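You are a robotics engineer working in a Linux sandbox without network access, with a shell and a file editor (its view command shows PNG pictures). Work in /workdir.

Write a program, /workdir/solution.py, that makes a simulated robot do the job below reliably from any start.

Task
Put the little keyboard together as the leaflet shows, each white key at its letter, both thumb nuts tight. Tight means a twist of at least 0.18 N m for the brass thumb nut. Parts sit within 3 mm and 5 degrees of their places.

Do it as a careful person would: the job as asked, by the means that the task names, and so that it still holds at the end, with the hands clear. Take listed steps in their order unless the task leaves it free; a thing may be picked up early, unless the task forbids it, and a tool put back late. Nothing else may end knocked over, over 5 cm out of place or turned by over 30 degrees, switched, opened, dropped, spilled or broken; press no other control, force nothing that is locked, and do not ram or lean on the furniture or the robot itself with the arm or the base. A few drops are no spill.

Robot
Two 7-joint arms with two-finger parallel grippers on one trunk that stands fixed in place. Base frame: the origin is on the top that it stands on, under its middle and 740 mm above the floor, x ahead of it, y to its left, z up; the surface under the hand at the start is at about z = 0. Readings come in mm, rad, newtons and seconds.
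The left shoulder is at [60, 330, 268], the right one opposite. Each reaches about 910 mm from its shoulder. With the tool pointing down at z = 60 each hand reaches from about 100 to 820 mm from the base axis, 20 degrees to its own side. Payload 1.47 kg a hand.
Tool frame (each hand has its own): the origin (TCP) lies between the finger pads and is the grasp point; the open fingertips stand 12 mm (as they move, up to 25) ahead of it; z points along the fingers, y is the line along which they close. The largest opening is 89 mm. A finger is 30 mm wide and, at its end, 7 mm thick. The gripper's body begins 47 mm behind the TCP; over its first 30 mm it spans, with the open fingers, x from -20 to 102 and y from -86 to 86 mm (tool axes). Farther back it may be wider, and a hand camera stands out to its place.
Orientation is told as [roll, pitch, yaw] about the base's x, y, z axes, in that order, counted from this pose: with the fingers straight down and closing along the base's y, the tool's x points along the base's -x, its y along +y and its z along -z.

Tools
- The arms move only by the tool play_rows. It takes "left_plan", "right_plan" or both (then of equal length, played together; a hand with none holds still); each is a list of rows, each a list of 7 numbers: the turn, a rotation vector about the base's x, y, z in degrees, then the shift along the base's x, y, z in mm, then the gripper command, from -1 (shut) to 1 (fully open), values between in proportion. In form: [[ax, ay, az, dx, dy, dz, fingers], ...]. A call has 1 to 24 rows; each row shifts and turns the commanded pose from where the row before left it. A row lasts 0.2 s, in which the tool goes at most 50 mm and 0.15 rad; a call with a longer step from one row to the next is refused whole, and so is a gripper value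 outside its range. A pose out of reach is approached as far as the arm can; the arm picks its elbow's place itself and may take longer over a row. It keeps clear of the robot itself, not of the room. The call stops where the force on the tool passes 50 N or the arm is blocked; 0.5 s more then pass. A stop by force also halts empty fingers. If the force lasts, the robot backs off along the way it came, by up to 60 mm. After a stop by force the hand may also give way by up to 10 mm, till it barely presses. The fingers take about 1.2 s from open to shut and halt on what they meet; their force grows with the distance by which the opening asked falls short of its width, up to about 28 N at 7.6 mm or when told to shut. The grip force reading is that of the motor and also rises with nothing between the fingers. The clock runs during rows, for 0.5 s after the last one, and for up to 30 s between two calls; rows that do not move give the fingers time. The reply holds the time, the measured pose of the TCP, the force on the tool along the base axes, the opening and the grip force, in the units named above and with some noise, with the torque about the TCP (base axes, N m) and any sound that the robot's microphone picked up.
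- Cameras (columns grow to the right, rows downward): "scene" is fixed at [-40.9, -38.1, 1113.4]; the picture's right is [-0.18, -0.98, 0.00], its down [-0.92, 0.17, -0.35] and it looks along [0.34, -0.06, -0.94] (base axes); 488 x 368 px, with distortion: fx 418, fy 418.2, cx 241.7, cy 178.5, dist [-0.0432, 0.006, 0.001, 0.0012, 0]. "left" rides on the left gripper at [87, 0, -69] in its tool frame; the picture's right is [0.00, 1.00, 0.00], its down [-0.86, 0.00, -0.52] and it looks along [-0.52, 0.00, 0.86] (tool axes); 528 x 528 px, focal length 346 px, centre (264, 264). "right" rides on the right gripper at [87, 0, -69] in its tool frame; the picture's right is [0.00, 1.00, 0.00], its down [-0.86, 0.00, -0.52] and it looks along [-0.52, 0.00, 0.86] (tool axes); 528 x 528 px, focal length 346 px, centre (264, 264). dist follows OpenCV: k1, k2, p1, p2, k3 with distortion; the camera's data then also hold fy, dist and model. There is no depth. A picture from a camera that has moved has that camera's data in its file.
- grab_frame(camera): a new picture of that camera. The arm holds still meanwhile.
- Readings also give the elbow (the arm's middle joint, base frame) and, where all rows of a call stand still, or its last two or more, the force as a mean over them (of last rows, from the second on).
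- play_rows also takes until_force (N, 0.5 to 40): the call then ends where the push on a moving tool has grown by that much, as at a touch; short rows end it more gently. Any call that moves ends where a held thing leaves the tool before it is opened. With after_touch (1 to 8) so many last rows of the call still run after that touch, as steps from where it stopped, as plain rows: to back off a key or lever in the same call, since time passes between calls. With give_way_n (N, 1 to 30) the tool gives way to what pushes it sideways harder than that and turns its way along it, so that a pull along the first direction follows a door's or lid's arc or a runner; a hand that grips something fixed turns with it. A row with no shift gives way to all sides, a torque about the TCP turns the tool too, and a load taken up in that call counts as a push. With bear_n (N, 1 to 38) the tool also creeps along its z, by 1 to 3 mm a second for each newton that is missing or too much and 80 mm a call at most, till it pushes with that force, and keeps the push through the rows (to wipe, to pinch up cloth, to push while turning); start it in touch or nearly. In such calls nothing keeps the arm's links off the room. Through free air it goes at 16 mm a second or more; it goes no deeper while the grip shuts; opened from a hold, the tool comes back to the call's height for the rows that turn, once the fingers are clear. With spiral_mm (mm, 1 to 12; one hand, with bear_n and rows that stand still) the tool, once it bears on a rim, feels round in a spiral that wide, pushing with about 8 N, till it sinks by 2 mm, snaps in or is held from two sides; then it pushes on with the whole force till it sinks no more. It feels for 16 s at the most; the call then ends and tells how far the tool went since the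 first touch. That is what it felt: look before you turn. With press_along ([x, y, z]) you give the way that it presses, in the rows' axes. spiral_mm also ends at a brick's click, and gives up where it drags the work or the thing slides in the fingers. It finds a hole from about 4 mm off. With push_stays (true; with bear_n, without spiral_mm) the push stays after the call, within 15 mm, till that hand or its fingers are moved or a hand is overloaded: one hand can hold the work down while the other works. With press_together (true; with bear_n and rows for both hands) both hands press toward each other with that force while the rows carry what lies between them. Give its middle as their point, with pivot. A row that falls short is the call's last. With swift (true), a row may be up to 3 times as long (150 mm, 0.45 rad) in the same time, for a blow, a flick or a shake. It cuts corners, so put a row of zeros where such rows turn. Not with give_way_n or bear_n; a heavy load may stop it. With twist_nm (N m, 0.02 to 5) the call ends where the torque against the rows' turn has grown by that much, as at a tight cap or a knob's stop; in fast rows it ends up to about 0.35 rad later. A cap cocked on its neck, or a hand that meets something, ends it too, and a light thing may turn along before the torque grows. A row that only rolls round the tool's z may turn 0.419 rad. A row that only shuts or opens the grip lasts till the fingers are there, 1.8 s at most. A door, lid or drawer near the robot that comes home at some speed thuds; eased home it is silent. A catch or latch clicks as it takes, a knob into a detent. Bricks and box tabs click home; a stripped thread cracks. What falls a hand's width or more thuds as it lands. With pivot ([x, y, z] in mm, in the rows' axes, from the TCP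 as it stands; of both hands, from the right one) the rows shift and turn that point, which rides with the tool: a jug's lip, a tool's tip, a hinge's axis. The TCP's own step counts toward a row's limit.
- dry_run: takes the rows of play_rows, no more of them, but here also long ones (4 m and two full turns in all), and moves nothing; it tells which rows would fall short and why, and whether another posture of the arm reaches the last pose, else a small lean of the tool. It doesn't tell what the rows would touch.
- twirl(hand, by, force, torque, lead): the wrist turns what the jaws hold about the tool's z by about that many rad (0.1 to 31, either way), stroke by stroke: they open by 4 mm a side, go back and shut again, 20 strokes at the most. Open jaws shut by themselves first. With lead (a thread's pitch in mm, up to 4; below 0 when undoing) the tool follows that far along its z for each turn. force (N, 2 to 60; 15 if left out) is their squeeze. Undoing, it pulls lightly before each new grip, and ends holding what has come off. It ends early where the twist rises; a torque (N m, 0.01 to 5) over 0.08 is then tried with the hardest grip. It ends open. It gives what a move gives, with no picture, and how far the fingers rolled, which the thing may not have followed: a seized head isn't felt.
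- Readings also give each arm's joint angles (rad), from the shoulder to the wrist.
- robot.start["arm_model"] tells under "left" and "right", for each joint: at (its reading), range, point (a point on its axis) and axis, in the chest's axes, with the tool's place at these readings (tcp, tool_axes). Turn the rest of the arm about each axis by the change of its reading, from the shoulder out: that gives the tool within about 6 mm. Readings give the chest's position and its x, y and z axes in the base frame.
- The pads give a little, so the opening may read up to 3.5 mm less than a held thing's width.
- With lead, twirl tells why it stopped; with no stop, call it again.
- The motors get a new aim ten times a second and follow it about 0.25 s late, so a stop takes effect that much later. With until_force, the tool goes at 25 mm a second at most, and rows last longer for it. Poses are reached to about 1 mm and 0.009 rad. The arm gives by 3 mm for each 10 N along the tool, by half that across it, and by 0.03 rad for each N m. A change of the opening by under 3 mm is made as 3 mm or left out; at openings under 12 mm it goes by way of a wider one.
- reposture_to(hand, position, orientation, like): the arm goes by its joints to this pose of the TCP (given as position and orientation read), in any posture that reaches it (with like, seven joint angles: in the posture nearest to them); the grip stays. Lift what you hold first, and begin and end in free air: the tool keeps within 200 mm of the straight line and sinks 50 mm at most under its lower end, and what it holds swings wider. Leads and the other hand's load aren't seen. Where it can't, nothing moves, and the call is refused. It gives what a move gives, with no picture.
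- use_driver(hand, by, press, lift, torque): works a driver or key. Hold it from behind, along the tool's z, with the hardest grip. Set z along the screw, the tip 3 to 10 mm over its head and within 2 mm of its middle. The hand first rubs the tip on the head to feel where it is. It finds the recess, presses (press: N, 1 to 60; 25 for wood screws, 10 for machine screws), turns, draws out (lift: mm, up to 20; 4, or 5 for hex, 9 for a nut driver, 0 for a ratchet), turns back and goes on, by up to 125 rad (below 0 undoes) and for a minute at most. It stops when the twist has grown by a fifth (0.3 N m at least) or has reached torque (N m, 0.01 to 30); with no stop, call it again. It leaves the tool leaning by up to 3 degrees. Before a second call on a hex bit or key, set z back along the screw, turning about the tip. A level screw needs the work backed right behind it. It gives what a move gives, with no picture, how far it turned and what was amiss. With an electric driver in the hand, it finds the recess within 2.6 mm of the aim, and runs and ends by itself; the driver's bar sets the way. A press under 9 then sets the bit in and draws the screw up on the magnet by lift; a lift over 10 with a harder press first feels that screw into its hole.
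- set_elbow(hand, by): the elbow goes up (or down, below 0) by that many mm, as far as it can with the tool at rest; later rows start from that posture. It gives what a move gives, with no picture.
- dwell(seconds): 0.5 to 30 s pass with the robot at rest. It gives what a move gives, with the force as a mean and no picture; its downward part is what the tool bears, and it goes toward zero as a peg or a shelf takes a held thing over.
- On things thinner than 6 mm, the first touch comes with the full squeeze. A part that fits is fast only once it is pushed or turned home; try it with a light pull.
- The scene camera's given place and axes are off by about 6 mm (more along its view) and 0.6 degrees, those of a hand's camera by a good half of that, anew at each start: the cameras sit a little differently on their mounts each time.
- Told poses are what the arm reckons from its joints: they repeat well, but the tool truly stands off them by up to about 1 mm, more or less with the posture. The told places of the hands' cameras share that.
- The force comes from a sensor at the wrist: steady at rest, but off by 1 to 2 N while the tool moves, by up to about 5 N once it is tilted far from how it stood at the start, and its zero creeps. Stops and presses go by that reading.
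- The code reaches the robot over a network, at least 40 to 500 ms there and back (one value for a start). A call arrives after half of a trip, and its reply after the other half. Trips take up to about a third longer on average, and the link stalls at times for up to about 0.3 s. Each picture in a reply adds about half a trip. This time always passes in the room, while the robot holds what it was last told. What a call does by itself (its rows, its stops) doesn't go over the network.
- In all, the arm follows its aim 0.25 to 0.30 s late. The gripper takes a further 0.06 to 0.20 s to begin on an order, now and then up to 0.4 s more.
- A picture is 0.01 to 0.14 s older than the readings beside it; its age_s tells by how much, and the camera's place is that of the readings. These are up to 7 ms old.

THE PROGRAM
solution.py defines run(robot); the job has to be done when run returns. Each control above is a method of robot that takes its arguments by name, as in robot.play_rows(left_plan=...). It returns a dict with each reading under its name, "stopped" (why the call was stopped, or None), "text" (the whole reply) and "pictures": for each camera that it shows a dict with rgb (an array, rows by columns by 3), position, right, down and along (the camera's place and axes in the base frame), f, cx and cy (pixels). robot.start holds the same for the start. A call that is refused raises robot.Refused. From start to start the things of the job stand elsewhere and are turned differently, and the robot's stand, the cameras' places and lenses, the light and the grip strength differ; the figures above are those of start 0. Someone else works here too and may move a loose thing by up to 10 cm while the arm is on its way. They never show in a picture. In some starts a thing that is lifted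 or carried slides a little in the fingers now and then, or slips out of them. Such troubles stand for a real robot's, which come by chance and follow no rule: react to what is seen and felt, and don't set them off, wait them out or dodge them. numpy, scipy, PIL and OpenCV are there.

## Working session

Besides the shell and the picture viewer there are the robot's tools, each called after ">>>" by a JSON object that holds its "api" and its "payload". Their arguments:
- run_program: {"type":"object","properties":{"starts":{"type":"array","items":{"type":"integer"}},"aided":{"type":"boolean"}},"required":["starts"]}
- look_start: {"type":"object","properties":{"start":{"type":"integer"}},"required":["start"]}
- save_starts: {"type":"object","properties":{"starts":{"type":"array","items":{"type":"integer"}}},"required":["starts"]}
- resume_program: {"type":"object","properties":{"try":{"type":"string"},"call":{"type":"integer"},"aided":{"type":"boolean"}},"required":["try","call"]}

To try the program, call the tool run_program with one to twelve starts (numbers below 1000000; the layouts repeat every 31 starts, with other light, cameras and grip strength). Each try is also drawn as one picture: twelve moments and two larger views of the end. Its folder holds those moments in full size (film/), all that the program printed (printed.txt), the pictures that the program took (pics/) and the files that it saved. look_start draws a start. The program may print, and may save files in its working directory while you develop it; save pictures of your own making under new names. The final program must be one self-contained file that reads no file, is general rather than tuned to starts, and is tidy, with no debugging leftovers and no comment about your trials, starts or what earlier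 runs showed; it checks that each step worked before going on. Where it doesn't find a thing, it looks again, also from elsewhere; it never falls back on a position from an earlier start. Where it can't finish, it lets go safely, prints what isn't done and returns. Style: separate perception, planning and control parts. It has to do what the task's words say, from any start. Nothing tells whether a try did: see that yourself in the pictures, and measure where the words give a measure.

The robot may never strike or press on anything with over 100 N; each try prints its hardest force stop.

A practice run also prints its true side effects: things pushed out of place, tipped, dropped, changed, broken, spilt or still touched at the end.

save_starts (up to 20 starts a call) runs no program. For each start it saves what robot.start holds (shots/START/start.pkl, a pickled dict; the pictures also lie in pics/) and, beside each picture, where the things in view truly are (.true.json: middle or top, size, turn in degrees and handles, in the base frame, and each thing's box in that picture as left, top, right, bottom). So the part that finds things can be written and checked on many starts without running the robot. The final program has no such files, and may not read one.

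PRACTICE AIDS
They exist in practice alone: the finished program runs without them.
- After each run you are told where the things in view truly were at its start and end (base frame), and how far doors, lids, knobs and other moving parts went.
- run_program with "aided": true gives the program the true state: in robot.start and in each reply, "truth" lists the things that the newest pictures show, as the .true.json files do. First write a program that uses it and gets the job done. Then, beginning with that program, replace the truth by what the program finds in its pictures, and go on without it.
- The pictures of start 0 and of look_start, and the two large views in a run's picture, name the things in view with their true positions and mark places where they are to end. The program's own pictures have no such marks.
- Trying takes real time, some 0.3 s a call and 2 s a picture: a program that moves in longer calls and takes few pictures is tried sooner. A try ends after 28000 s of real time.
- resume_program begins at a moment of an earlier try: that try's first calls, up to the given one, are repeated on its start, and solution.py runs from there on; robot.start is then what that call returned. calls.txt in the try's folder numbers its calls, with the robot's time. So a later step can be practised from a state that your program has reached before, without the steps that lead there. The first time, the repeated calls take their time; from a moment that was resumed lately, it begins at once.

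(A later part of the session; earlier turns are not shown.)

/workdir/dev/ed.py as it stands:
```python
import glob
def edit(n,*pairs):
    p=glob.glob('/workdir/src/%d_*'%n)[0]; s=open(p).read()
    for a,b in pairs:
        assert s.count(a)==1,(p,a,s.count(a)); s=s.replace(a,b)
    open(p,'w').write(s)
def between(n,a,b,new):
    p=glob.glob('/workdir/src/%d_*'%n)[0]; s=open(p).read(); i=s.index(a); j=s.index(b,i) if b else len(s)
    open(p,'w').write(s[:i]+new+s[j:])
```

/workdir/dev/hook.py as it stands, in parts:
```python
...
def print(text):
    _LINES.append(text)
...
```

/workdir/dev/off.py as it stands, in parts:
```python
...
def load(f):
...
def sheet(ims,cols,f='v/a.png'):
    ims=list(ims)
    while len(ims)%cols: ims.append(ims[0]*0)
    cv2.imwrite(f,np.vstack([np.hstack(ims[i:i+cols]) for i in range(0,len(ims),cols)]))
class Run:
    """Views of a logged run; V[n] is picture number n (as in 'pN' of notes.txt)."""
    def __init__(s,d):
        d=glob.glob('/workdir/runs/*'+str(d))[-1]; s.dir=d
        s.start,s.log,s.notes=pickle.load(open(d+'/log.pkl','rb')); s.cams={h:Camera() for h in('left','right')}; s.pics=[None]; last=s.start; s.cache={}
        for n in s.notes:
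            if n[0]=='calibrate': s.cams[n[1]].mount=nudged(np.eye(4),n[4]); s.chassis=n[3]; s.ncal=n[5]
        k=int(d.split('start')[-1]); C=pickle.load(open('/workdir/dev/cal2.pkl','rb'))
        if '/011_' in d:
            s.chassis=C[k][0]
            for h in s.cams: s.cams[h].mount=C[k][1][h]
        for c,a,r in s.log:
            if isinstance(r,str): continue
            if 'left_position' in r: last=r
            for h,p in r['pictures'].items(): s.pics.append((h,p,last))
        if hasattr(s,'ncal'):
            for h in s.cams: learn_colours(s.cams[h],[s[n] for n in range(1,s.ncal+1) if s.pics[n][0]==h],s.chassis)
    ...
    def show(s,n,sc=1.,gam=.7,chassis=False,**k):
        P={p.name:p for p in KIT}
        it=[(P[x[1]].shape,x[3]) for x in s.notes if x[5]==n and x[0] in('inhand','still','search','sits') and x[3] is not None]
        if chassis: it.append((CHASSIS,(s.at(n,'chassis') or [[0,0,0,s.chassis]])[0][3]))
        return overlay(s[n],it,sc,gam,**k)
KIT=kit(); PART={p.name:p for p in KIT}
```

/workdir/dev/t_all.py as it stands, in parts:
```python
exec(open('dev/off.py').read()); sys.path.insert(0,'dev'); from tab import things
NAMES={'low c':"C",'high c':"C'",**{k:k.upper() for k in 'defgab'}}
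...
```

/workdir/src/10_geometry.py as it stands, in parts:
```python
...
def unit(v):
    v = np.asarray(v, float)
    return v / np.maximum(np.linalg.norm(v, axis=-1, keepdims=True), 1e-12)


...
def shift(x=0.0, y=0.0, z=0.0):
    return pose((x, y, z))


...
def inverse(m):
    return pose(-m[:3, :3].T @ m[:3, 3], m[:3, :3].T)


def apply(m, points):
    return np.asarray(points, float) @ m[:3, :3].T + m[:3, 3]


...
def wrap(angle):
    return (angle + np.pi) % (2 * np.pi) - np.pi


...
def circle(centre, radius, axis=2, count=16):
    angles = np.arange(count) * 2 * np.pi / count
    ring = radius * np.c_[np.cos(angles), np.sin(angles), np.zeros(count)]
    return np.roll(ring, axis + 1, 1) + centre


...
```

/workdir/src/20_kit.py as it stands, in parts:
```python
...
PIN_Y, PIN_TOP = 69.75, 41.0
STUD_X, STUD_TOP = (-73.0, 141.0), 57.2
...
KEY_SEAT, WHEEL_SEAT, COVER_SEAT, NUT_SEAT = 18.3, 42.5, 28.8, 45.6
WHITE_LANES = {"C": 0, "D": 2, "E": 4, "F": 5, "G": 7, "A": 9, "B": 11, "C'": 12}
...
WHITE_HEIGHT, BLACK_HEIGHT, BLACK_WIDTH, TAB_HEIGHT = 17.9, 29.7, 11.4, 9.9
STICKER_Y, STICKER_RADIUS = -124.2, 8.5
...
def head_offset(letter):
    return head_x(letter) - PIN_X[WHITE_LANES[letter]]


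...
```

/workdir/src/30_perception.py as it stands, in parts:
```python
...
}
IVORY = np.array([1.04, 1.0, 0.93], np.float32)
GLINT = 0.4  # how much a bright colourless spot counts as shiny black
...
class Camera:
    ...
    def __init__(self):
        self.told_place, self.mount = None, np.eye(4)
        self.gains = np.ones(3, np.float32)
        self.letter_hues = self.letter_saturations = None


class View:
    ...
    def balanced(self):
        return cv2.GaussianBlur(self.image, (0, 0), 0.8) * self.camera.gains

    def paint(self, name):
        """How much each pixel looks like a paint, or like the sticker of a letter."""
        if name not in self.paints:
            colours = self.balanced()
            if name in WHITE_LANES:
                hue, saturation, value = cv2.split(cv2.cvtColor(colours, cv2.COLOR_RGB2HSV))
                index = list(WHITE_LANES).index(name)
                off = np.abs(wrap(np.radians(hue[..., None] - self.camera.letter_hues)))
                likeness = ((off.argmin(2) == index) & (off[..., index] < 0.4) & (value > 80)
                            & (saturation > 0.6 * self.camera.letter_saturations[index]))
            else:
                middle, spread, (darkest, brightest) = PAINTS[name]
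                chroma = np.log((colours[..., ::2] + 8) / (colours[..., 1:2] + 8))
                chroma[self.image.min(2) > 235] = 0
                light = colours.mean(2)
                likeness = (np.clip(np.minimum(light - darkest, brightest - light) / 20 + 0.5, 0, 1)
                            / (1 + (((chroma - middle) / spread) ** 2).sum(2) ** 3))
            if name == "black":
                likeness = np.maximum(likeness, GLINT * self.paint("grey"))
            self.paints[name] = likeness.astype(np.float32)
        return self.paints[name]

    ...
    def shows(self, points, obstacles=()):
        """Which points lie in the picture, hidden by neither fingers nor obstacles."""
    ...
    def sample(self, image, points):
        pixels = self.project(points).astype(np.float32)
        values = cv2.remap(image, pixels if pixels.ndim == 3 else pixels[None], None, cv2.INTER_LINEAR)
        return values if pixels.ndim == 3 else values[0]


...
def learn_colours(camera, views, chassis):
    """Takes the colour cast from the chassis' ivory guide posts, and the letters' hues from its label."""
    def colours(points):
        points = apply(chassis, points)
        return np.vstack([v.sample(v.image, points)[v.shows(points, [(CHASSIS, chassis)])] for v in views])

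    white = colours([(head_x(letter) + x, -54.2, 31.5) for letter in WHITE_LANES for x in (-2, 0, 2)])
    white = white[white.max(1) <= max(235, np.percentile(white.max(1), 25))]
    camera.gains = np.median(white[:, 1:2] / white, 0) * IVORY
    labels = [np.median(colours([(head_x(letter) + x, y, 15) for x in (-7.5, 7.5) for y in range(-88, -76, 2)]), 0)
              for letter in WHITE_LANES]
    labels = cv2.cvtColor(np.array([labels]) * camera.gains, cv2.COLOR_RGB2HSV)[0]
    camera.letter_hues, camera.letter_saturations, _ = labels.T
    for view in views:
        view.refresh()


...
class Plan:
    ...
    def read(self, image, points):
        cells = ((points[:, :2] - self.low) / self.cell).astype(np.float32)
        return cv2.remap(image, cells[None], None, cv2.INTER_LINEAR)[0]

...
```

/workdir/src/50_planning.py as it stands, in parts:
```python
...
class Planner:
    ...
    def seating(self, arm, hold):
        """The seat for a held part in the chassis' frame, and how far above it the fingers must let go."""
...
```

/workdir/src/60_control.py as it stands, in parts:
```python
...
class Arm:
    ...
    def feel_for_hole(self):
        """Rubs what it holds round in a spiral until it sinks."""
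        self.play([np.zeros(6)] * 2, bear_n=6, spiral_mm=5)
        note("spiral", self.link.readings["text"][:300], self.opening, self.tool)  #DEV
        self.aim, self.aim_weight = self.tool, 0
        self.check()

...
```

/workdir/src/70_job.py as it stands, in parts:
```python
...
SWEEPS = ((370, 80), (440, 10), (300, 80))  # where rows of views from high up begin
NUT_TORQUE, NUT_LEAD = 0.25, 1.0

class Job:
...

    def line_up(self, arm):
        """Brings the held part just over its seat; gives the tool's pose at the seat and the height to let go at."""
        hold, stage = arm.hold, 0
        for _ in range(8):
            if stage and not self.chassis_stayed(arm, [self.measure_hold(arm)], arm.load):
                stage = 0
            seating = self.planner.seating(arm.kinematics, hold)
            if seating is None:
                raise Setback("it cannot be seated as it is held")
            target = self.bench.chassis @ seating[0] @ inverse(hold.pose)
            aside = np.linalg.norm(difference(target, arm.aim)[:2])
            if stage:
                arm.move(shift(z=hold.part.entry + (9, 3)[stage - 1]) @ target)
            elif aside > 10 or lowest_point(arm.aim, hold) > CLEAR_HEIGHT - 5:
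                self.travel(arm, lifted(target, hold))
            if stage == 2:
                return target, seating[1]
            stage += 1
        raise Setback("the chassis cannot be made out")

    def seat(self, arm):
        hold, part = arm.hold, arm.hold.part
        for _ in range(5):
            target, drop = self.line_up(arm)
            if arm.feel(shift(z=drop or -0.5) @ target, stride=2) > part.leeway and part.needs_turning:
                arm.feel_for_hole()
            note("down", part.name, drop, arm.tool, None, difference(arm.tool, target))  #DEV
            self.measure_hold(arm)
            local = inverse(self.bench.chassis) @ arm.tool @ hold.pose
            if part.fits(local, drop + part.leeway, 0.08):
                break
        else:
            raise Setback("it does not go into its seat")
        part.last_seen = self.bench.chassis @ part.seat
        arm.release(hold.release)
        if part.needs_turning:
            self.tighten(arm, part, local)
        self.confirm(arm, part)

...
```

View /workdir/v/a.png

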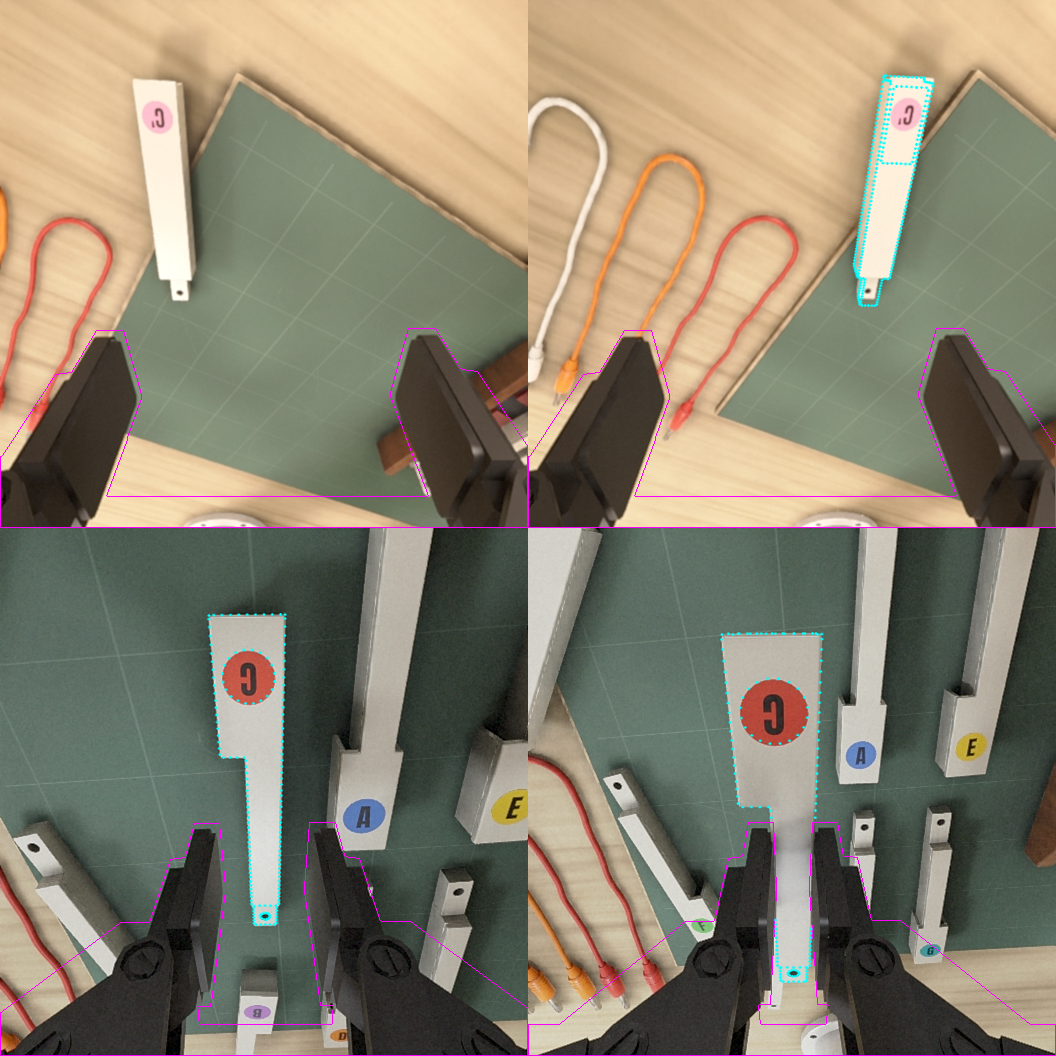

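```bash
cd /workdir; cat > dev/t_let.py <<'EOF'
exec(open('dev/off.py').read())
out=[]
for d in sorted(glob.glob('runs/01[2-9]_*')):
    s=d.split('start')[-1]; R=Run('start'+s)
    for p in KIT[:8]:
        xs=[x for x in R.notes if x[0]=='search' and x[1]==p.name and x[2]>.7]
        if not xs: continue
        x=([y for y in xs if y[5]>R.ncal] or xs)[0]; w=x[3]
        if s=='204' and p.letter=="C'": w=xs[0][3]; ns=[73,74,75,76,77,78]
        else: ns=[x[5]-1,x[5]]
        if np.abs(xs[0][3]-w).max()<5: ns+=list(range(1,R.ncal+1))
        for n in ns:
            v=R[n]; c=np.array([head_offset(p.letter),STICKER_Y,WHITE_HEIGHT]); ring=apply(w,circle(c,STICKER_RADIUS-2))
            if not v.shows(ring).all() or unit(v.eye-apply(w,c))@w[:3,2]<.35: continue
            col=np.median(v.sample(v.balanced(),ring),0); raw=np.median(v.sample(v.image,ring),0)
            wh=np.median(v.sample(v.image,apply(w,circle(c+Y*18,4))),0)
            i=list(WHITE_LANES).index(p.letter)
            out.append((s,p.letter,n,raw,wh,v.camera.gains,v.camera.letter_hues,v.camera.letter_saturations,v.sample(v.paint(p.letter),ring).mean(),v.eye[2]))
pickle.dump(out,open('dev/let.pkl','wb'))
EOF
python3 dev/t_let.py; cat > /tmp/t.py <<'EOF'
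import pickle,numpy as np,cv2
np.set_printoptions(suppress=True,linewidth=200,precision=2)
o=pickle.load(open('dev/let.pkl','rb')); L=["C","D","E","F","G","A","B","C'"]
hsv=lambda c:cv2.cvtColor(np.float32([[c]]),cv2.COLOR_RGB2HSV)[0,0]
for i,l in enumerate(L):
    r=[x for x in o if x[1]==l]; H=np.array([hsv(x[3]*x[5]) for x in r]); dh=(H[:,0]-[x[6][i] for x in r]+180)%360-180; ds=H[:,1]/[x[7][i] for x in r]
    print(l,len(r),'label hue',np.percentile([(x[6][i]+60)%360-60 for x in r],[0,50,100]),'sat',np.percentile([x[7][i] for x in r],[0,50,100]),'dh',np.percentile(dh,[0,5,50,95,100]),'ds',np.percentile(ds,[0,5,50]),'share',np.percentile([x[8] for x in r],[0,5,20,50]))
for x in o:
    if x[8]<.3: i=L.index(x[1]); print(x[0],x[1],x[2],round(x[9]),x[3].round(),x[4].round(),x[5],hsv(x[3]*x[5]),round(float(x[6][i])),round(float(x[7][i]),2),round(float(x[8]),2))
EOF
python3 /tmp/t.py
```

```text
C 113 label hue [4.22 5.56 7.49] sat [0.63 0.73 0.85] dh [-2.04 -1.21  0.02  1.15  1.67] ds [0.62 0.73 0.9 ] share [0.46 0.62 0.88 0.98]
D 113 label hue [26.94 29.55 34.21] sat [0.67 0.79 0.89] dh [-10.64  -6.39  -0.25   5.84  10.52] ds [0.44 0.64 0.83] share [0.09 0.43 0.63 0.96]
E 140 label hue [48.54 51.18 56.85] sat [0.66 0.75 0.84] dh [-6.42 -3.36  1.07  7.51 12.03] ds [0.6  0.67 0.85] share [0.32 0.55 0.77 0.97]
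F 91 label hue [106.02 111.78 114.58] sat [0.49 0.55 0.63] dh [-1.62 -0.6   1.94  9.26 36.98] ds [0.28 0.6  0.87] share [0.   0.24 0.76 0.98]
G 131 label hue [181.84 185.85 187.54] sat [0.57 0.69 0.79] dh [-1.42 -1.16  1.13  4.05 11.69] ds [0.53 0.65 0.81] share [0.26 0.46 0.62 0.9 ]
A 131 label hue [218.9  221.21 224.16] sat [0.49 0.6  0.68] dh [-3.5  -2.16  0.97  3.5   4.79] ds [0.75 0.79 0.9 ] share [0.54 0.63 0.81 0.98]
B 103 label hue [275.74 279.89 291.54] sat [0.38 0.46 0.52] dh [-14.44 -10.29  -3.03   2.82   5.69] ds [0.49 0.69 0.88] share [0.18 0.42 0.77 0.98]
C' 90 label hue [-35.87 -26.71 -20.82] sat [0.27 0.36 0.41] dh [-40.57 -29.31  -4.13   2.87  32.39] ds [0.47 0.62 0.82] share [0.   0.17 0.69 0.98]
155 F 12 272 [111. 163. 108.] [255. 255. 252.] [1.01 1.   1.1 ] [127.69   0.31 162.62] 115 0.52 0.17
160 D 11 207 [226. 163.  91.] [247. 240. 227.] [0.93 1.   1.19] [ 32.21   0.48 209.88] 33 0.85 0.09
160 F 9 272 [151. 190. 127.] [254. 251. 246.] [0.93 1.   1.19] [133.53   0.26 189.93] 109 0.61 0.01
160 C' 62 236 [255. 223. 241.] [255. 255. 255.] [1.02 1.   1.11] [288.52   0.17 268.25] 329 0.3 0.0
169 D 12 273 [183. 130.  97.] [200. 198. 195.] [0.97 1.   1.04] [ 22.61   0.43 177.9 ] 27 0.77 0.26
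169 B 12 273 [131. 112. 142.] [209. 210. 210.] [0.97 1.   1.04] [266.7    0.24 147.61] 277 0.49 0.23
178 B 12 273 [180. 143. 195.] [255. 255. 255.] [1.01 1.   1.06] [276.44   0.31 206.27] 282 0.45 0.29
191 F 12 270 [110. 163. 109.] [255. 255. 255.] [1.   1.   1.08] [129.73   0.33 162.58] 114 0.63 0.02
195 F 12 270 [110. 156. 103.] [244. 246. 242.] [0.99 1.   1.06] [119.7   0.3 155.8] 114 0.58 0.08
196 C' 5 419 [249. 209. 225.] [255. 255. 244.] [0.98 1.   1.09] [299.98   0.15 245.11] 324 0.31 0.17
198 D 12 267 [209. 141. 102.] [232. 225. 216.] [0.95 1.   1.07] [ 21.35   0.45 198.02] 29 0.76 0.27
198 F 12 267 [161. 180. 154.] [255. 255. 254.] [0.95 1.   1.07] [148.64   0.15 179.66] 112 0.55 0.0
198 B 12 267 [153. 128. 155.] [251. 246. 242.] [0.95 1.   1.07] [265.09   0.23 166.58] 278 0.47 0.23
204 C' 73 233 [253. 172. 190.] [254. 237. 210.] [0.88 1.   1.19] [297.23   0.23 225.06] 334 0.37 0.11
204 C' 74 233 [253. 171. 187.] [255. 235. 207.] [0.88 1.   1.19] [300.26   0.23 222.28] 334 0.37 0.15
204 C' 75 419 [249. 173. 183.] [254. 234. 205.] [0.88 1.   1.19] [303.19   0.21 219.28] 334 0.37 0.28
204 C' 77 234 [249. 166. 182.] [246. 228. 201.] [0.88 1.   1.19] [304.39   0.25 219.33] 334 0.37 0.11
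204 C' 78 234 [246. 164. 179.] [241. 222. 195.] [0.88 1.   1.19] [304.9    0.24 216.36] 334 0.37 0.18
204 C' 6 419 [244. 164. 174.] [244. 224. 197.] [0.88 1.   1.19] [309.76   0.23 214.35] 334 0.37 0.22
209 B 12 273 [167. 139. 188.] [254. 254. 253.] [1.   1.   1.02] [272.44   0.27 190.92] 280 0.46 0.18
211 D 12 264 [230. 162. 120.] [235. 222. 207.] [0.93 1.   1.1 ] [ 22.36   0.39 214.16] 28 0.88 0.13
211 G 12 264 [121. 178. 174.] [231. 218. 201.] [0.93 1.   1.1 ] [190.47   0.41 191.6 ] 186 0.77 0.26
```

```bash
cd /workdir; cat > dev/t14.py <<'EOF'
exec(open('dev/off.py').read())
p=PART['hinge cover']
for d in sorted(sum((glob.glob('runs/%s_*'%a) for a in sys.argv[1:]),[])):
    st,log,N=pickle.load(open(d+'/log.pkl','rb')); ch=None
    for i,x in enumerate(N):
        if x[0] in('chassis','calibrate'): ch=x[3]
        def holes(w):
            l=inverse(ch)@w; h=apply(l,[(-107,0,0),(107,0,0)]); h=h[np.argsort(h[:,0])]; return (h-[(STUD_X[0],PIN_Y,COVER_SEAT),(STUD_X[1],PIN_Y,COVER_SEAT)]).round(1).tolist()
        if x[0]=='down' and x[1]==p.name:
            y=N[i+1]; c,a,r=log[x[6]-1]; h='left' if 'left_plan' in a else 'right'
            print(d[-3:],h[0],'p%d'%y[5],'z %.1f'%x[4][2],holes(y[3]),'tool',(inverse(ch)[:3,:3]@x[4][:3])[:2].round(1),round(x[4][5]*1e3),'F',r[h+'_contact_force'],r[h+'_torque'])
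        if x[0]=='sits' and x[1]==p.name and N[i-1][0]=='chassis': print(d[-3:],'       sits',holes(x[3]))
EOF
python3 dev/t14.py 012 013
```

```text
155 r p141 z 6.2 [[-0.7, -1.1, 7.3], [-0.7, 0.4, 5.8]] tool [ 0.2 -0.1] 7 F [0.4, -1.6, -1.1] [-0.04, 0.05, 0.01]
155 r p144 z -0.5 [[-0.1, 0.5, -0.2], [-0.1, 0.6, -0.6]] tool [0.5 0.3] -2 F [-0.2, -0.3, -0.4] [0.0, 0.01, 0.07]
155        sits [[-0.2, 0.7, 0.1], [-0.2, 0.3, -0.2]]
160 r p217 z 27.1 [[0.9, -0.3, 27.9], [0.9, 0.2, 27.2]] tool [0.7 0.9] 1 F [0.0, -1.3, -0.7] [0.07, 0.06, 0.0]
160 r p220 z 0.9 [[0.6, -0.4, 0.3], [0.6, -0.9, 1.7]] tool [ 0.6 -0.2] -3 F [0.2, -0.6, -0.7] [0.05, 0.05, 0.0]
160        sits [[-0.2, 0.5, 0.3], [-0.2, -0.1, 0.2]]
164 r p145 z 0.6 [[-0.3, 0.3, 1.3], [-0.3, 1.3, 0.4]] tool [ 0.5 -0.2] 5 F [-0.5, -0.7, 1.8] [0.19, -0.02, 0.02]
164        sits [[-0.0, 0.7, 0.3], [-0.0, 0.5, 0.6]]
167 r p145 z 27.6 [[0.4, 0.2, 27.8], [0.4, 0.2, 28.1]] tool [0.2 0.3] -2 F [0.0, 0.8, -0.7] [-0.18, -0.01, 0.0]
167 r p148 z -0.4 [[0.1, -0.4, -0.2], [0.1, 0.4, -0.0]] tool [0.2 0.4] 0 F [-0.8, 0.3, -0.6] [-0.11, 0.02, 0.15]
167        sits [[-0.4, 0.4, 0.7], [-0.5, 0.6, -0.1]]
169 r p137 z 29.2 [[-0.4, 0.4, 29.8], [-0.4, 1.2, 28.6]] tool [-0.2  0. ] 3 F [-0.8, -0.2, -0.5] [-0.07, -0.11, -0.01]
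169 r p140 z 28.2 [[0.4, 1.8, 28.7], [0.4, 1.3, 27.6]] tool [0.9 0.3] -2 F [-1.0, -0.3, -1.1] [-0.05, -0.16, 0.0]
169 r p143 z 28.7 [[-0.8, -0.7, 28.8], [-0.8, 1.0, 28.1]] tool [-0.6  0.4] 7 F [-1.1, 0.0, -0.2] [-0.12, -0.14, -0.01]
169 r p149 z 0.0 [[0.4, 1.0, 0.3], [0.4, 1.9, -0.5]] tool [0.6 0.7] 4 F [-0.8, 0.2, 0.2] [-0.06, -0.11, -0.02]
169        sits [[0.2, 1.1, -0.6], [0.2, 0.8, 0.0]]
185 r p141 z 0.2 [[-0.0, 0.5, 0.1], [-0.0, 0.2, 0.5]] tool [-0.5  0.6] 1 F [-0.5, 0.9, 2.9] [-0.28, -0.01, -0.05]
185        sits [[-0.1, 0.4, -0.5], [-0.1, -0.0, 0.7]]
187 l p134 z -0.1 [[0.0, -0.4, 0.7], [0.0, 0.8, 0.2]] tool [0.4 0.7] 1 F [0.1, 0.3, 0.2] [-0.07, 0.06, 0.0]
187        sits [[1.1, 0.2, 0.4], [1.1, 0.6, 0.5]]
190 l p143 z -0.0 [[-0.1, -0.4, -0.3], [-0.1, -0.7, -0.0]] tool [ 0.2 -0.2] 0 F [0.0, -0.2, -0.1] [-0.04, -0.02, 0.01]
190        sits [[0.0, 0.3, 0.5], [0.0, -0.3, -0.1]]
191 r p149 z 0.2 [[-0.4, 1.4, 1.3], [-0.4, 1.1, -0.1]] tool [-0.   1.5] 0 F [-1.1, -1.3, 1.2] [0.01, -0.07, -0.02]
191        sits [[-0.2, 1.2, -0.1], [-0.2, 0.6, -0.3]]
195 r p136 z 0.3 [[0.3, 0.2, 0.5], [0.3, 0.4, 0.1]] tool [-0.1  0. ] 2 F [1.2, 0.7, 0.6] [-0.1, 0.1, -0.03]
195        sits [[0.0, 0.4, 1.0], [0.0, 0.1, 0.1]]
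196 l p149 z -0.1 [[-1.1, 0.2, -0.5], [-1.1, 0.5, -0.2]] tool [-0.7  0.6] 0 F [0.4, -0.7, 1.0] [0.0, 0.07, 0.02]
196        sits [[-1.0, 0.3, -0.2], [-1.0, 0.7, -0.1]]
198 r p135 z -0.4 [[0.2, -0.9, 0.0], [0.2, -0.5, -0.0]] tool [ 0.3 -0.1] 3 F [-0.3, -0.7, -0.6] [0.06, -0.07, -0.03]
198        sits [[0.3, -0.2, -0.8], [0.3, -0.5, 0.6]]
201 l p136 z 0.4 [[-0.8, 0.3, 1.9], [-0.8, -0.7, 0.1]] tool [-0.1  0. ] -4 F [-0.2, -0.4, 1.8] [0.23, 0.01, 0.03]
201        sits [[-0.8, 0.6, 0.2], [-0.8, -0.7, -0.4]]
207 l p143 z 0.2 [[-0.1, -0.0, 0.3], [-0.1, -0.9, 0.4]] tool [ 0.2 -0.5] -1 F [0.1, -0.1, 1.2] [0.32, 0.01, 0.01]
207        sits [[-0.0, -0.8, 0.3], [-0.0, -0.5, -0.5]]
209 r p152 z 28.3 [[-0.4, -1.7, 29.2], [-0.4, 0.1, 28.2]] tool [-0.7  0.6] 7 F [-0.4, -0.2, 0.5] [-0.05, -0.03, 0.0]
209 r p155 z 27.9 [[0.2, -0.1, 28.3], [0.2, 0.6, 27.9]] tool [0.1 0.8] 2 F [-1.3, -0.5, 1.8] [0.42, -0.04, 0.1]
209 r p158 z 27.7 [[-0.3, 1.3, 28.3], [-0.3, 0.2, 27.5]] tool [-0.4  0.6] -6 F [-0.4, -0.2, -0.4] [-0.05, -0.01, -0.01]
209 r p161 z 27.5 [[0.1, -0.7, 28.0], [0.1, 0.2, 27.6]] tool [-0.   0.8] 2 F [-0.3, -0.7, 0.0] [0.04, -0.02, 0.0]
209 r p164 z 27.0 [[-0.3, -0.5, 27.5], [-0.3, -0.1, 27.2]] tool [-0.4  0.2] 1 F [-1.3, -0.8, 2.2] [-0.2, 0.01, -0.03]
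209 r p170 z 28.0 [[-0.3, -1.3, 28.6], [-0.3, -0.3, 28.1]] tool [-0.5  0.3] 3 F [0.1, -0.4, -0.6] [0.0, 0.02, 0.0]
209 r p173 z 27.6 [[-0.2, -0.1, 28.2], [-0.2, 0.5, 27.7]] tool [-0.4  0.7] 1 F [-0.9, -1.2, 1.5] [-0.08, -0.03, -0.03]
209 r p176 z 27.4 [[0.2, 0.0, 27.7], [0.2, 0.6, 27.5]] tool [0.2 0.7] 1 F [-0.6, -0.5, 0.9] [-0.13, 0.04, -0.02]
209 r p179 z 27.1 [[0.6, -1.2, 27.7], [0.6, -0.4, 27.0]] tool [0.3 0.3] 3 F [-0.2, -0.6, 0.5] [-0.08, -0.03, 0.01]
209 r p182 z 26.7 [[0.1, 0.9, 27.3], [0.1, 0.4, 26.9]] tool [0.  0.6] -4 F [-0.6, -0.8, 0.7] [0.1, -0.01, 0.03]
209 r p188 z -0.0 [[0.8, -0.0, -0.7], [0.8, -0.1, 0.3]] tool [0.9 0.5] -4 F [-0.7, -3.5, -0.1] [-0.06, -0.02, 0.03]
209        sits [[0.1, 0.3, -0.4], [0.1, 0.4, -0.2]]
211 r p131 z 9.4 [[-0.5, 1.1, 25.8], [-1.3, 0.2, 7.3]] tool [0.  0.6] -4 F [-0.4, 0.9, 1.7] [-0.03, -0.07, -0.02]
211 r p134 z 27.5 [[0.1, -0.3, 27.7], [0.1, 0.1, 27.9]] tool [ 0.  -0.1] 1 F [-0.2, 0.5, -0.6] [-0.02, -0.06, 0.03]
211 r p137 z 1.2 [[-0.0, -0.7, 1.7], [-0.0, -0.2, 0.8]] tool [-0.  0.] 3 F [0.1, -0.1, -0.2] [0.01, -0.02, 0.09]
211        sits [[0.3, -0.2, 0.7], [0.3, -0.3, -0.0]]
214 l p142 z 0.1 [[0.3, 0.2, 0.5], [0.3, -0.2, -0.1]] tool [ 0.3 -0.1] -3 F [0.0, 0.1, 0.5] [-0.06, 0.03, 0.03]
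214        sits [[0.7, 0.9, 0.7], [0.7, -0.1, -0.1]]
```

```bash
cd /workdir; cat > /tmp/t.py <<'EOF'
exec(open('dev/off.py').read())
R=Run(209)
sheet([R.show(154,1.3,chassis=True),R.show(155,1.3,mask=False)],2)
EOF
python3 /tmp/t.py; grep -n "p15[0-5] \|p18[3-9] " runs/013_start209/notes.txt | cut -c1-150
```

```text
239:  #515 p150 inhand hinge cover 0.92 [514.6, -183.3, 109.1] yaw 90.1 tilt 0.3 d [-0.5, 0.2, 0.0] [0, 1, 1]
240:  #515 p150 chassis  0.88 [444.5, -148.9, 11.5] yaw -89.8 tilt 0.0
241:  #517 p151 inhand hinge cover 0.92 [513.5, -182.2, 87.1] yaw 90.5 tilt 0.4 d [-0.2, 0.0, 0.0] [-1, 1, 1]
242:  #517 p151 chassis  0.85 [445.0, -148.8, 11.5] yaw -89.9 tilt 0.0
244:  #519 p151 down hinge cover 0.00 [515.4, -257.5, 102.2] yaw 90.6 tilt 179.7 d [0.5, 0.7, 28.3] [4, 3, 7]
245:  #520 p152 inhand hinge cover 0.92 [514.0, -182.3, 77.5] yaw 90.6 tilt 0.3 d [-0.3, -0.0, 0.0] [-2, 1, 0]
246:  #521 p153 inhand hinge cover 0.93 [514.1, -182.5, 77.6] yaw 90.6 tilt 0.3 d [-0.1, 0.0, 0.0] [-1, 1, 0]
247:  #521 p153 chassis  0.85 [445.1, -148.8, 11.6] yaw -90.0 tilt 0.0
248:  #523 p154 inhand hinge cover 0.93 [513.7, -182.9, 86.8] yaw 90.1 tilt 0.3 d [-0.1, 0.0, 0.0] [-1, 1, 0]
249:  #523 p154 chassis  0.85 [445.0, -148.7, 11.6] yaw -89.9 tilt 0.0
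251:  #525 p154 down hinge cover 0.00 [515.7, -257.6, 102.0] yaw 90.3 tilt 179.7 d [0.8, -0.1, 27.9] [1, 1, 2]
252:  #526 p155 inhand hinge cover 0.92 [515.0, -182.8, 77.0] yaw 90.3 tilt 0.1 d [0.0, -0.1, -0.0] [0, 1, -1]
314:  #609 p184 search hinge cover 0.96 [288.1, -88.0, 19.9] yaw 90.3 tilt 0.6
315:  #613 p185 still hinge cover 0.95 [288.1, -88.2, 19.6] yaw 90.2 tilt 0.0
316:  #615 p185 grasp hinge cover 31.40 [288.3, -163.4, 45.1] yaw 90.3 tilt 179.8
317:  #619 p186 inhand hinge cover 0.92 [514.4, -183.8, 108.8] yaw 89.9 tilt 0.1 d [-0.6, 0.1, 0.0] [0, 1, 0]
318:  #619 p186 chassis  0.87 [445.1, -148.8, 11.9] yaw -90.0 tilt 0.0
319:  #621 p187 inhand hinge cover 0.92 [515.3, -183.1, 87.7] yaw 89.9 tilt 0.4 d [-0.2, 0.0, 0.0] [0, 1, 0]
320:  #621 p187 chassis  0.85 [445.5, -148.8, 11.9] yaw -90.0 tilt 0.0
321:  #623 p187 down hinge cover 0.00 [515.7, -257.9, 74.9] yaw 89.8 tilt 179.6 d [0.5, -0.9, -0.0] [-5, 2, -4]
322:  #624 p188 inhand hinge cover 0.86 [515.3, -183.5, 49.0] yaw 90.0 tilt 0.3 d [0.3, -0.1, -0.0] [0, -1, -1]
323:  #629 p189 chassis  0.86 [445.1, -148.8, 11.9] yaw -90.0 tilt 0.0
324:  #629 p189 sits hinge cover 0.89 [515.2, -182.8, 49.0] yaw -90.0 tilt 0.1 d [0.1, 0.4, -0.3] [-1, -1, 0]
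```

View /workdir/v/a.png

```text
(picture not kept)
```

```bash
cd /workdir; cat > /tmp/e.py <<'EOF'
import sys; sys.path.insert(0,'/workdir/dev')
from ed import *
edit(30,('''IVORY = np.array(''','''# For each letter: by how many degrees its sticker's hue may lie below and above that of the chassis' label,
# and what share of the label's saturation it keeps in glaring light.
STICKERS = {"C": (12, 11, 0.5), "D": (11, 11, 0.55), "E": (10, 25, 0.55), "F": (25, 22, 0.55),
            "G": (20, 17, 0.55), "A": (17, 20, 0.6), "B": (22, 9, 0.5), "C'": (46, 18, 0.4)}
IVORY = np.array('''),
('''                index = list(WHITE_LANES).index(name)
                off = np.abs(wrap(np.radians(hue[..., None] - self.camera.letter_hues)))
                likeness = ((off.argmin(2) == index) & (off[..., index] < 0.4) & (value > 80)
                            & (saturation > 0.6 * self.camera.letter_saturations[index]))
''','''                (below, above, share), (label_hue, label_saturation, _) = STICKERS[name], self.camera.labels[name]
                likeness = (((hue - label_hue + below) % 360 < below + above) & (saturation > share * label_saturation)
                            & (value > 80) & (self.image.min(2) < 240))
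'''),
('            if name in WHITE_LANES:','            if name in STICKERS:'),
('        self.letter_hues = self.letter_saturations = None\n','        self.labels = {}\n'),
('''    labels = cv2.cvtColor(np.array([labels]) * camera.gains, cv2.COLOR_RGB2HSV)[0]
    camera.letter_hues, camera.letter_saturations, _ = labels.T
''','''    camera.labels = dict(zip(WHITE_LANES, cv2.cvtColor(np.array([labels]) * camera.gains, cv2.COLOR_RGB2HSV)[0]))
'''))
edit(70,('''NUT_TORQUE, NUT_LEAD''','''PROBES = (0, 0, 0.9, -0.9, 1.7, -1.7)  # along the tool's x, where the camera judges worst
NUT_TORQUE, NUT_LEAD'''),
('def line_up(self, arm):','def line_up(self, arm, probe):'),
('target = self.bench.chassis @ seating[0] @ inverse(hold.pose)','target = self.bench.chassis @ seating[0] @ inverse(hold.pose) @ shift(probe)'),
('''        for _ in range(5):
            target, drop = self.line_up(arm)''','''        for probe in PROBES:
            target, drop = self.line_up(arm, probe)'''))
edit(60,('self.link.readings["text"][:300], self.opening','"", self.opening'))
EOF
python3 /tmp/e.py
cat > dev/t_let.py <<'EOF'
exec(open('dev/off.py').read())
tot=0
for d in sorted(glob.glob('runs/%s_*'%sys.argv[1])):
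    s=d.split('start')[-1]; R=Run('start'+s)
    for p in KIT[:8]:
        xs=[x for x in R.notes if x[0]=='search' and x[1]==p.name and x[2]>.7]
        if not xs: continue
        x=([y for y in xs if y[5]>R.ncal] or xs)[0]; w=x[3]
        if s=='204' and p.letter=="C'": w=xs[0][3]; ns=[73,74,75,76,77,78]
        else: ns=[x[5]-1,x[5]]
        if np.abs(xs[0][3]-w).max()<5: ns+=[n for n in range(1,R.ncal+1) if R[n].eye[2]>380]
        for n in ns:
            v=R[n]; c=np.array([head_offset(p.letter),STICKER_Y,WHITE_HEIGHT]); ring=apply(w,circle(c,STICKER_RADIUS-2))
            if not v.shows(ring).all() or unit(v.eye-apply(w,c))@w[:3,2]<.35: continue
            sh={l:v.sample(v.paint(l),ring).mean() for l in WHITE_LANES}; own=sh.pop(p.letter); tot+=1
            if own<.4 or max(sh.values())>.3*own: print(s,p.letter,n,round(v.eye[2]),'%.2f'%own,max(sh,key=sh.get),'%.2f'%max(sh.values()))
print(tot)
EOF
(python3 dev/t_let.py 012 > /tmp/a.txt 2>&1 & python3 dev/t_let.py 013 > /tmp/b.txt 2>&1; wait); cat /tmp/a.txt /tmp/b.txt
```

```text
159 B 38 421 0.99 C' 1.00
165 B 62 231 1.00 C' 1.00
165 B 63 232 1.00 C' 1.00
165 B 3 417 0.98 C' 1.00
165 B 4 416 0.98 C' 1.00
178 B 4 419 0.88 C' 0.57
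343
187 B 58 231 1.00 C' 0.69
187 B 59 231 1.00 C' 1.00
187 B 2 416 0.99 C' 0.99
187 B 6 417 1.00 C' 0.77
187 B 7 416 1.00 C' 0.81
190 B 61 236 1.00 C' 1.00
190 B 62 236 1.00 C' 1.00
190 B 7 423 1.00 C' 1.00
196 B 67 234 1.00 C' 0.86
196 B 68 233 1.00 C' 0.85
196 B 5 419 1.00 C' 0.45
196 B 6 419 1.00 C' 0.63
196 B 7 419 1.00 C' 0.76
201 B 7 416 0.93 C' 0.34
207 C' 7 423 0.39 C 0.00
214 B 58 236 1.00 C' 1.00
214 B 59 236 1.00 C' 1.00
214 B 5 423 0.60 C' 0.74
214 B 6 422 0.67 C' 0.96
214 B 7 422 0.58 C' 0.73
461Traceback (most recent call last):
  File "/tmp/e.py", line 22, in <module>
    edit(70,('''NUT_TORQUE, NUT_LEAD''','''PROBES = (0, 0, 0.9, -0.9, 1.7, -1.7)  # along the tool's x, where the camera judges worst
    ~~~~^^^^^^^^^^^^^^^^^^^^^^^^^^^^^^^^^^^^^^^^^^^^^^^^^^^^^^^^^^^^^^^^^^^^^^^^^^^^^^^^^^^^^^^^^^^^^^^^^^^^^^^^^^^^^^^^^^^^^^^^^^^^^
    NUT_TORQUE, NUT_LEAD'''),
    ^^^^^^^^^^^^^^^^^^^^^^^^^
    ...<3 lines>...
                target, drop = self.line_up(arm)''','''        for probe in PROBES:
                ^^^^^^^^^^^^^^^^^^^^^^^^^^^^^^^^^^^^^^^^^^^^^^^^^^^^^^^^^^^^^^^^^^^
                target, drop = self.line_up(arm, probe)'''))
                ^^^^^^^^^^^^^^^^^^^^^^^^^^^^^^^^^^^^^^^^^^^^
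  File "/workdir/dev/ed.py", line 5, in edit
    assert s.count(a)==1,(p,a,s.count(a)); s=s.replace(a,b)
           ^^^^^^^^^^^^^
AssertionError: ('/workdir/src/70_job.py', 'NUT_TORQUE, NUT_LEAD', 2)
```

```bash
cd /workdir; cat > /tmp/e.py <<'EOF'
import sys; sys.path.insert(0,'/workdir/dev')
from ed import *
between(30,'# For each letter: by how','IVORY = ','''PALEST = {"B": 0.5, "C'": 0.4}  # the share of its label's saturation that a sticker keeps in glare, if not 0.55
''')
between(30,'                (below, above, share)','            else:\n                middle, spread','''                hue[(np.abs(hue - 297) < 23) & (self.image[..., 0] > 225)] = 320  # pink with its red clipped
                index = list(WHITE_LANES).index(name)
                off = np.abs(wrap(np.radians(hue[..., None] - self.camera.letter_hues)))
                likeness = ((off.argmin(2) == index) & (off[..., index] < 0.4) & (value > 80) & (self.image.min(2) < 240)
                            & (saturation > PALEST.get(name, 0.55) * self.camera.letter_saturations[index]))
''')
edit(30,('            if name in STICKERS:','            if name in WHITE_LANES:'),
('        self.labels = {}\n','        self.letter_hues = self.letter_saturations = None\n'),
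('''    camera.labels = dict(zip(WHITE_LANES, cv2.cvtColor(np.array([labels]) * camera.gains, cv2.COLOR_RGB2HSV)[0]))
''','''    labels = cv2.cvtColor(np.array([labels]) * camera.gains, cv2.COLOR_RGB2HSV)[0]
    camera.letter_hues, camera.letter_saturations, _ = labels.T
'''))
edit(70,('''NUT_TORQUE, NUT_LEAD =''','''PROBES = (0, 0, 0.9, -0.9, 1.7, -1.7)  # tries at a seat, along the tool's x, where the camera judges worst
NUT_TORQUE, NUT_LEAD ='''),
('def line_up(self, arm):','def line_up(self, arm, probe):'),
('target = self.bench.chassis @ seating[0] @ inverse(hold.pose)','target = self.bench.chassis @ seating[0] @ inverse(hold.pose) @ shift(probe)'),
('''        for _ in range(5):
            target, drop = self.line_up(arm)''','''        for probe in PROBES:
            target, drop = self.line_up(arm, probe)'''))
edit(60,('self.link.readings["text"][:300], self.opening','"", self.opening'))
EOF
python3 /tmp/e.py
(python3 dev/t_let.py 012 > /tmp/a.txt 2>&1 & python3 dev/t_let.py 013 > /tmp/b.txt 2>&1; wait); cat /tmp/a.txt /tmp/b.txt; grep -h "twirl\|sits thumb" runs/013_start{207,209,198}/notes.txt | cut -c1-210
```

```text
160 B 55 236 0.18 C' 0.82
165 B 63 232 0.10 C' 0.90
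343
190 B 61 236 0.73 C' 0.27
196 D 5 419 0.54 E 0.30
196 B 67 234 0.52 C' 0.48
196 B 5 419 0.44 C' 0.56
207 C' 7 423 0.39 C 0.00
461
  #519 p150 twirl None 38.40 [514.4, 221.9, 87.4] yaw -170.4 tilt 179.3
  #520 p150 twirl None 38.40 [514.4, 221.5, 87.4] yaw 149.1 tilt 179.7
  #521 p150 twirl the twist at the wrist rose to the torque asked for 38.40 [514.0, 221.6, 87.0] yaw -129.7 tilt 179.4
  #525 p151 sits thumb nut 1 0.81 [513.7, 222.0, 63.8] yaw -89.9 tilt 0.4 d [0.3, -0.3, -0.1] [5, 5, 0]
  #549 p157 twirl None 39.70 [514.2, 8.2, 87.7] yaw 138.9 tilt 179.5
  #550 p157 twirl None 38.40 [513.6, 7.9, 85.9] yaw 137.8 tilt 179.1
  #551 p157 twirl the twist at the wrist rose to the torque asked for 38.40 [513.8, 8.2, 85.5] yaw -62.9 tilt 178.9
  #555 p158 sits thumb nut 2 0.78 [514.0, 8.2, 63.8] yaw -89.9 tilt 0.3 d [0.1, -0.3, 0.0] [-2, 5, 0]
  #559 p160 sits thumb nut 1 0.69 [512.9, 221.6, 63.8] yaw -90.0 tilt 0.2 d [0.4, -0.3, 0.0] [2, 2, 0]
  #559 p160 sits thumb nut 2 0.68 [513.2, 8.1, 63.9] yaw -90.0 tilt 0.1 d [-0.1, 0.0, 0.1] [1, -1, 0]
  #652 p195 twirl None 38.90 [515.0, -77.0, 90.8] yaw -160.4 tilt 179.2
  #653 p195 twirl None 38.90 [515.1, -76.9, 88.0] yaw -161.1 tilt 179.3
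  #654 p195 twirl the twist at the wrist rose to the torque asked for 38.50 [515.1, -76.7, 87.7] yaw -2.9 tilt 179.7
  #658 p196 sits thumb nut 1 0.78 [515.3, -76.4, 65.6] yaw -90.0 tilt 0.3 d [0.7, -0.3, 0.5] [-5, 1, 0]
  #682 p202 twirl None 38.90 [515.2, -291.1, 89.9] yaw -151.1 tilt 179.0
  #683 p202 twirl None 39.20 [515.3, -291.0, 86.3] yaw -151.3 tilt 179.6
  #684 p202 twirl the twist at the wrist rose to the torque asked for 38.50 [515.4, -291.0, 86.1] yaw 34.2 tilt 179.6
  #688 p203 sits thumb nut 2 0.83 [515.2, -290.7, 65.2] yaw -90.1 tilt 0.3 d [0.3, 0.2, 0.1] [-5, -3, 0]
  #692 p205 sits thumb nut 1 0.80 [514.9, -76.5, 65.1] yaw -90.0 tilt 0.2 d [0.6, -0.1, -0.0] [2, 3, 0]
  #692 p205 sits thumb nut 2 0.77 [515.2, -290.5, 65.5] yaw -90.0 tilt 0.1 d [0.6, 0.1, 0.4] [2, 0, 0]
  #471 p142 twirl None 38.80 [465.2, -26.9, 88.8] yaw -160.1 tilt 179.0
  #472 p142 twirl None 38.80 [465.5, -27.0, 86.3] yaw -160.7 tilt 178.6
  #473 p142 twirl the twist at the wrist rose to the torque asked for 38.80 [465.5, -26.8, 85.5] yaw -96.7 tilt 178.9
  #477 p143 sits thumb nut 1 0.77 [465.3, -26.6, 65.2] yaw -89.9 tilt 0.4 d [0.2, 0.3, 0.2] [1, 7, 0]
  #500 p149 twirl None 38.40 [464.2, -240.8, 91.5] yaw -140.3 tilt 179.4
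  #501 p149 twirl None 38.40 [464.5, -240.9, 88.0] yaw -141.2 tilt 179.9
  #502 p149 twirl the twist at the wrist rose to the torque asked for 38.40 [465.1, -240.6, 87.2] yaw 41.5 tilt 179.9
  #506 p150 sits thumb nut 2 0.82 [464.7, -240.7, 65.3] yaw -90.1 tilt 0.4 d [0.3, 0.1, 0.4] [-3, -5, 0]
  #510 p152 sits thumb nut 1 0.69 [464.9, -26.6, 65.1] yaw -90.0 tilt 0.2 d [0.3, 0.3, 0.2] [2, 3, 0]
  #510 p152 sits thumb nut 2 0.69 [464.7, -240.9, 65.3] yaw -90.0 tilt 0.1 d [0.6, 0.1, 0.4] [1, -1, 0]
```

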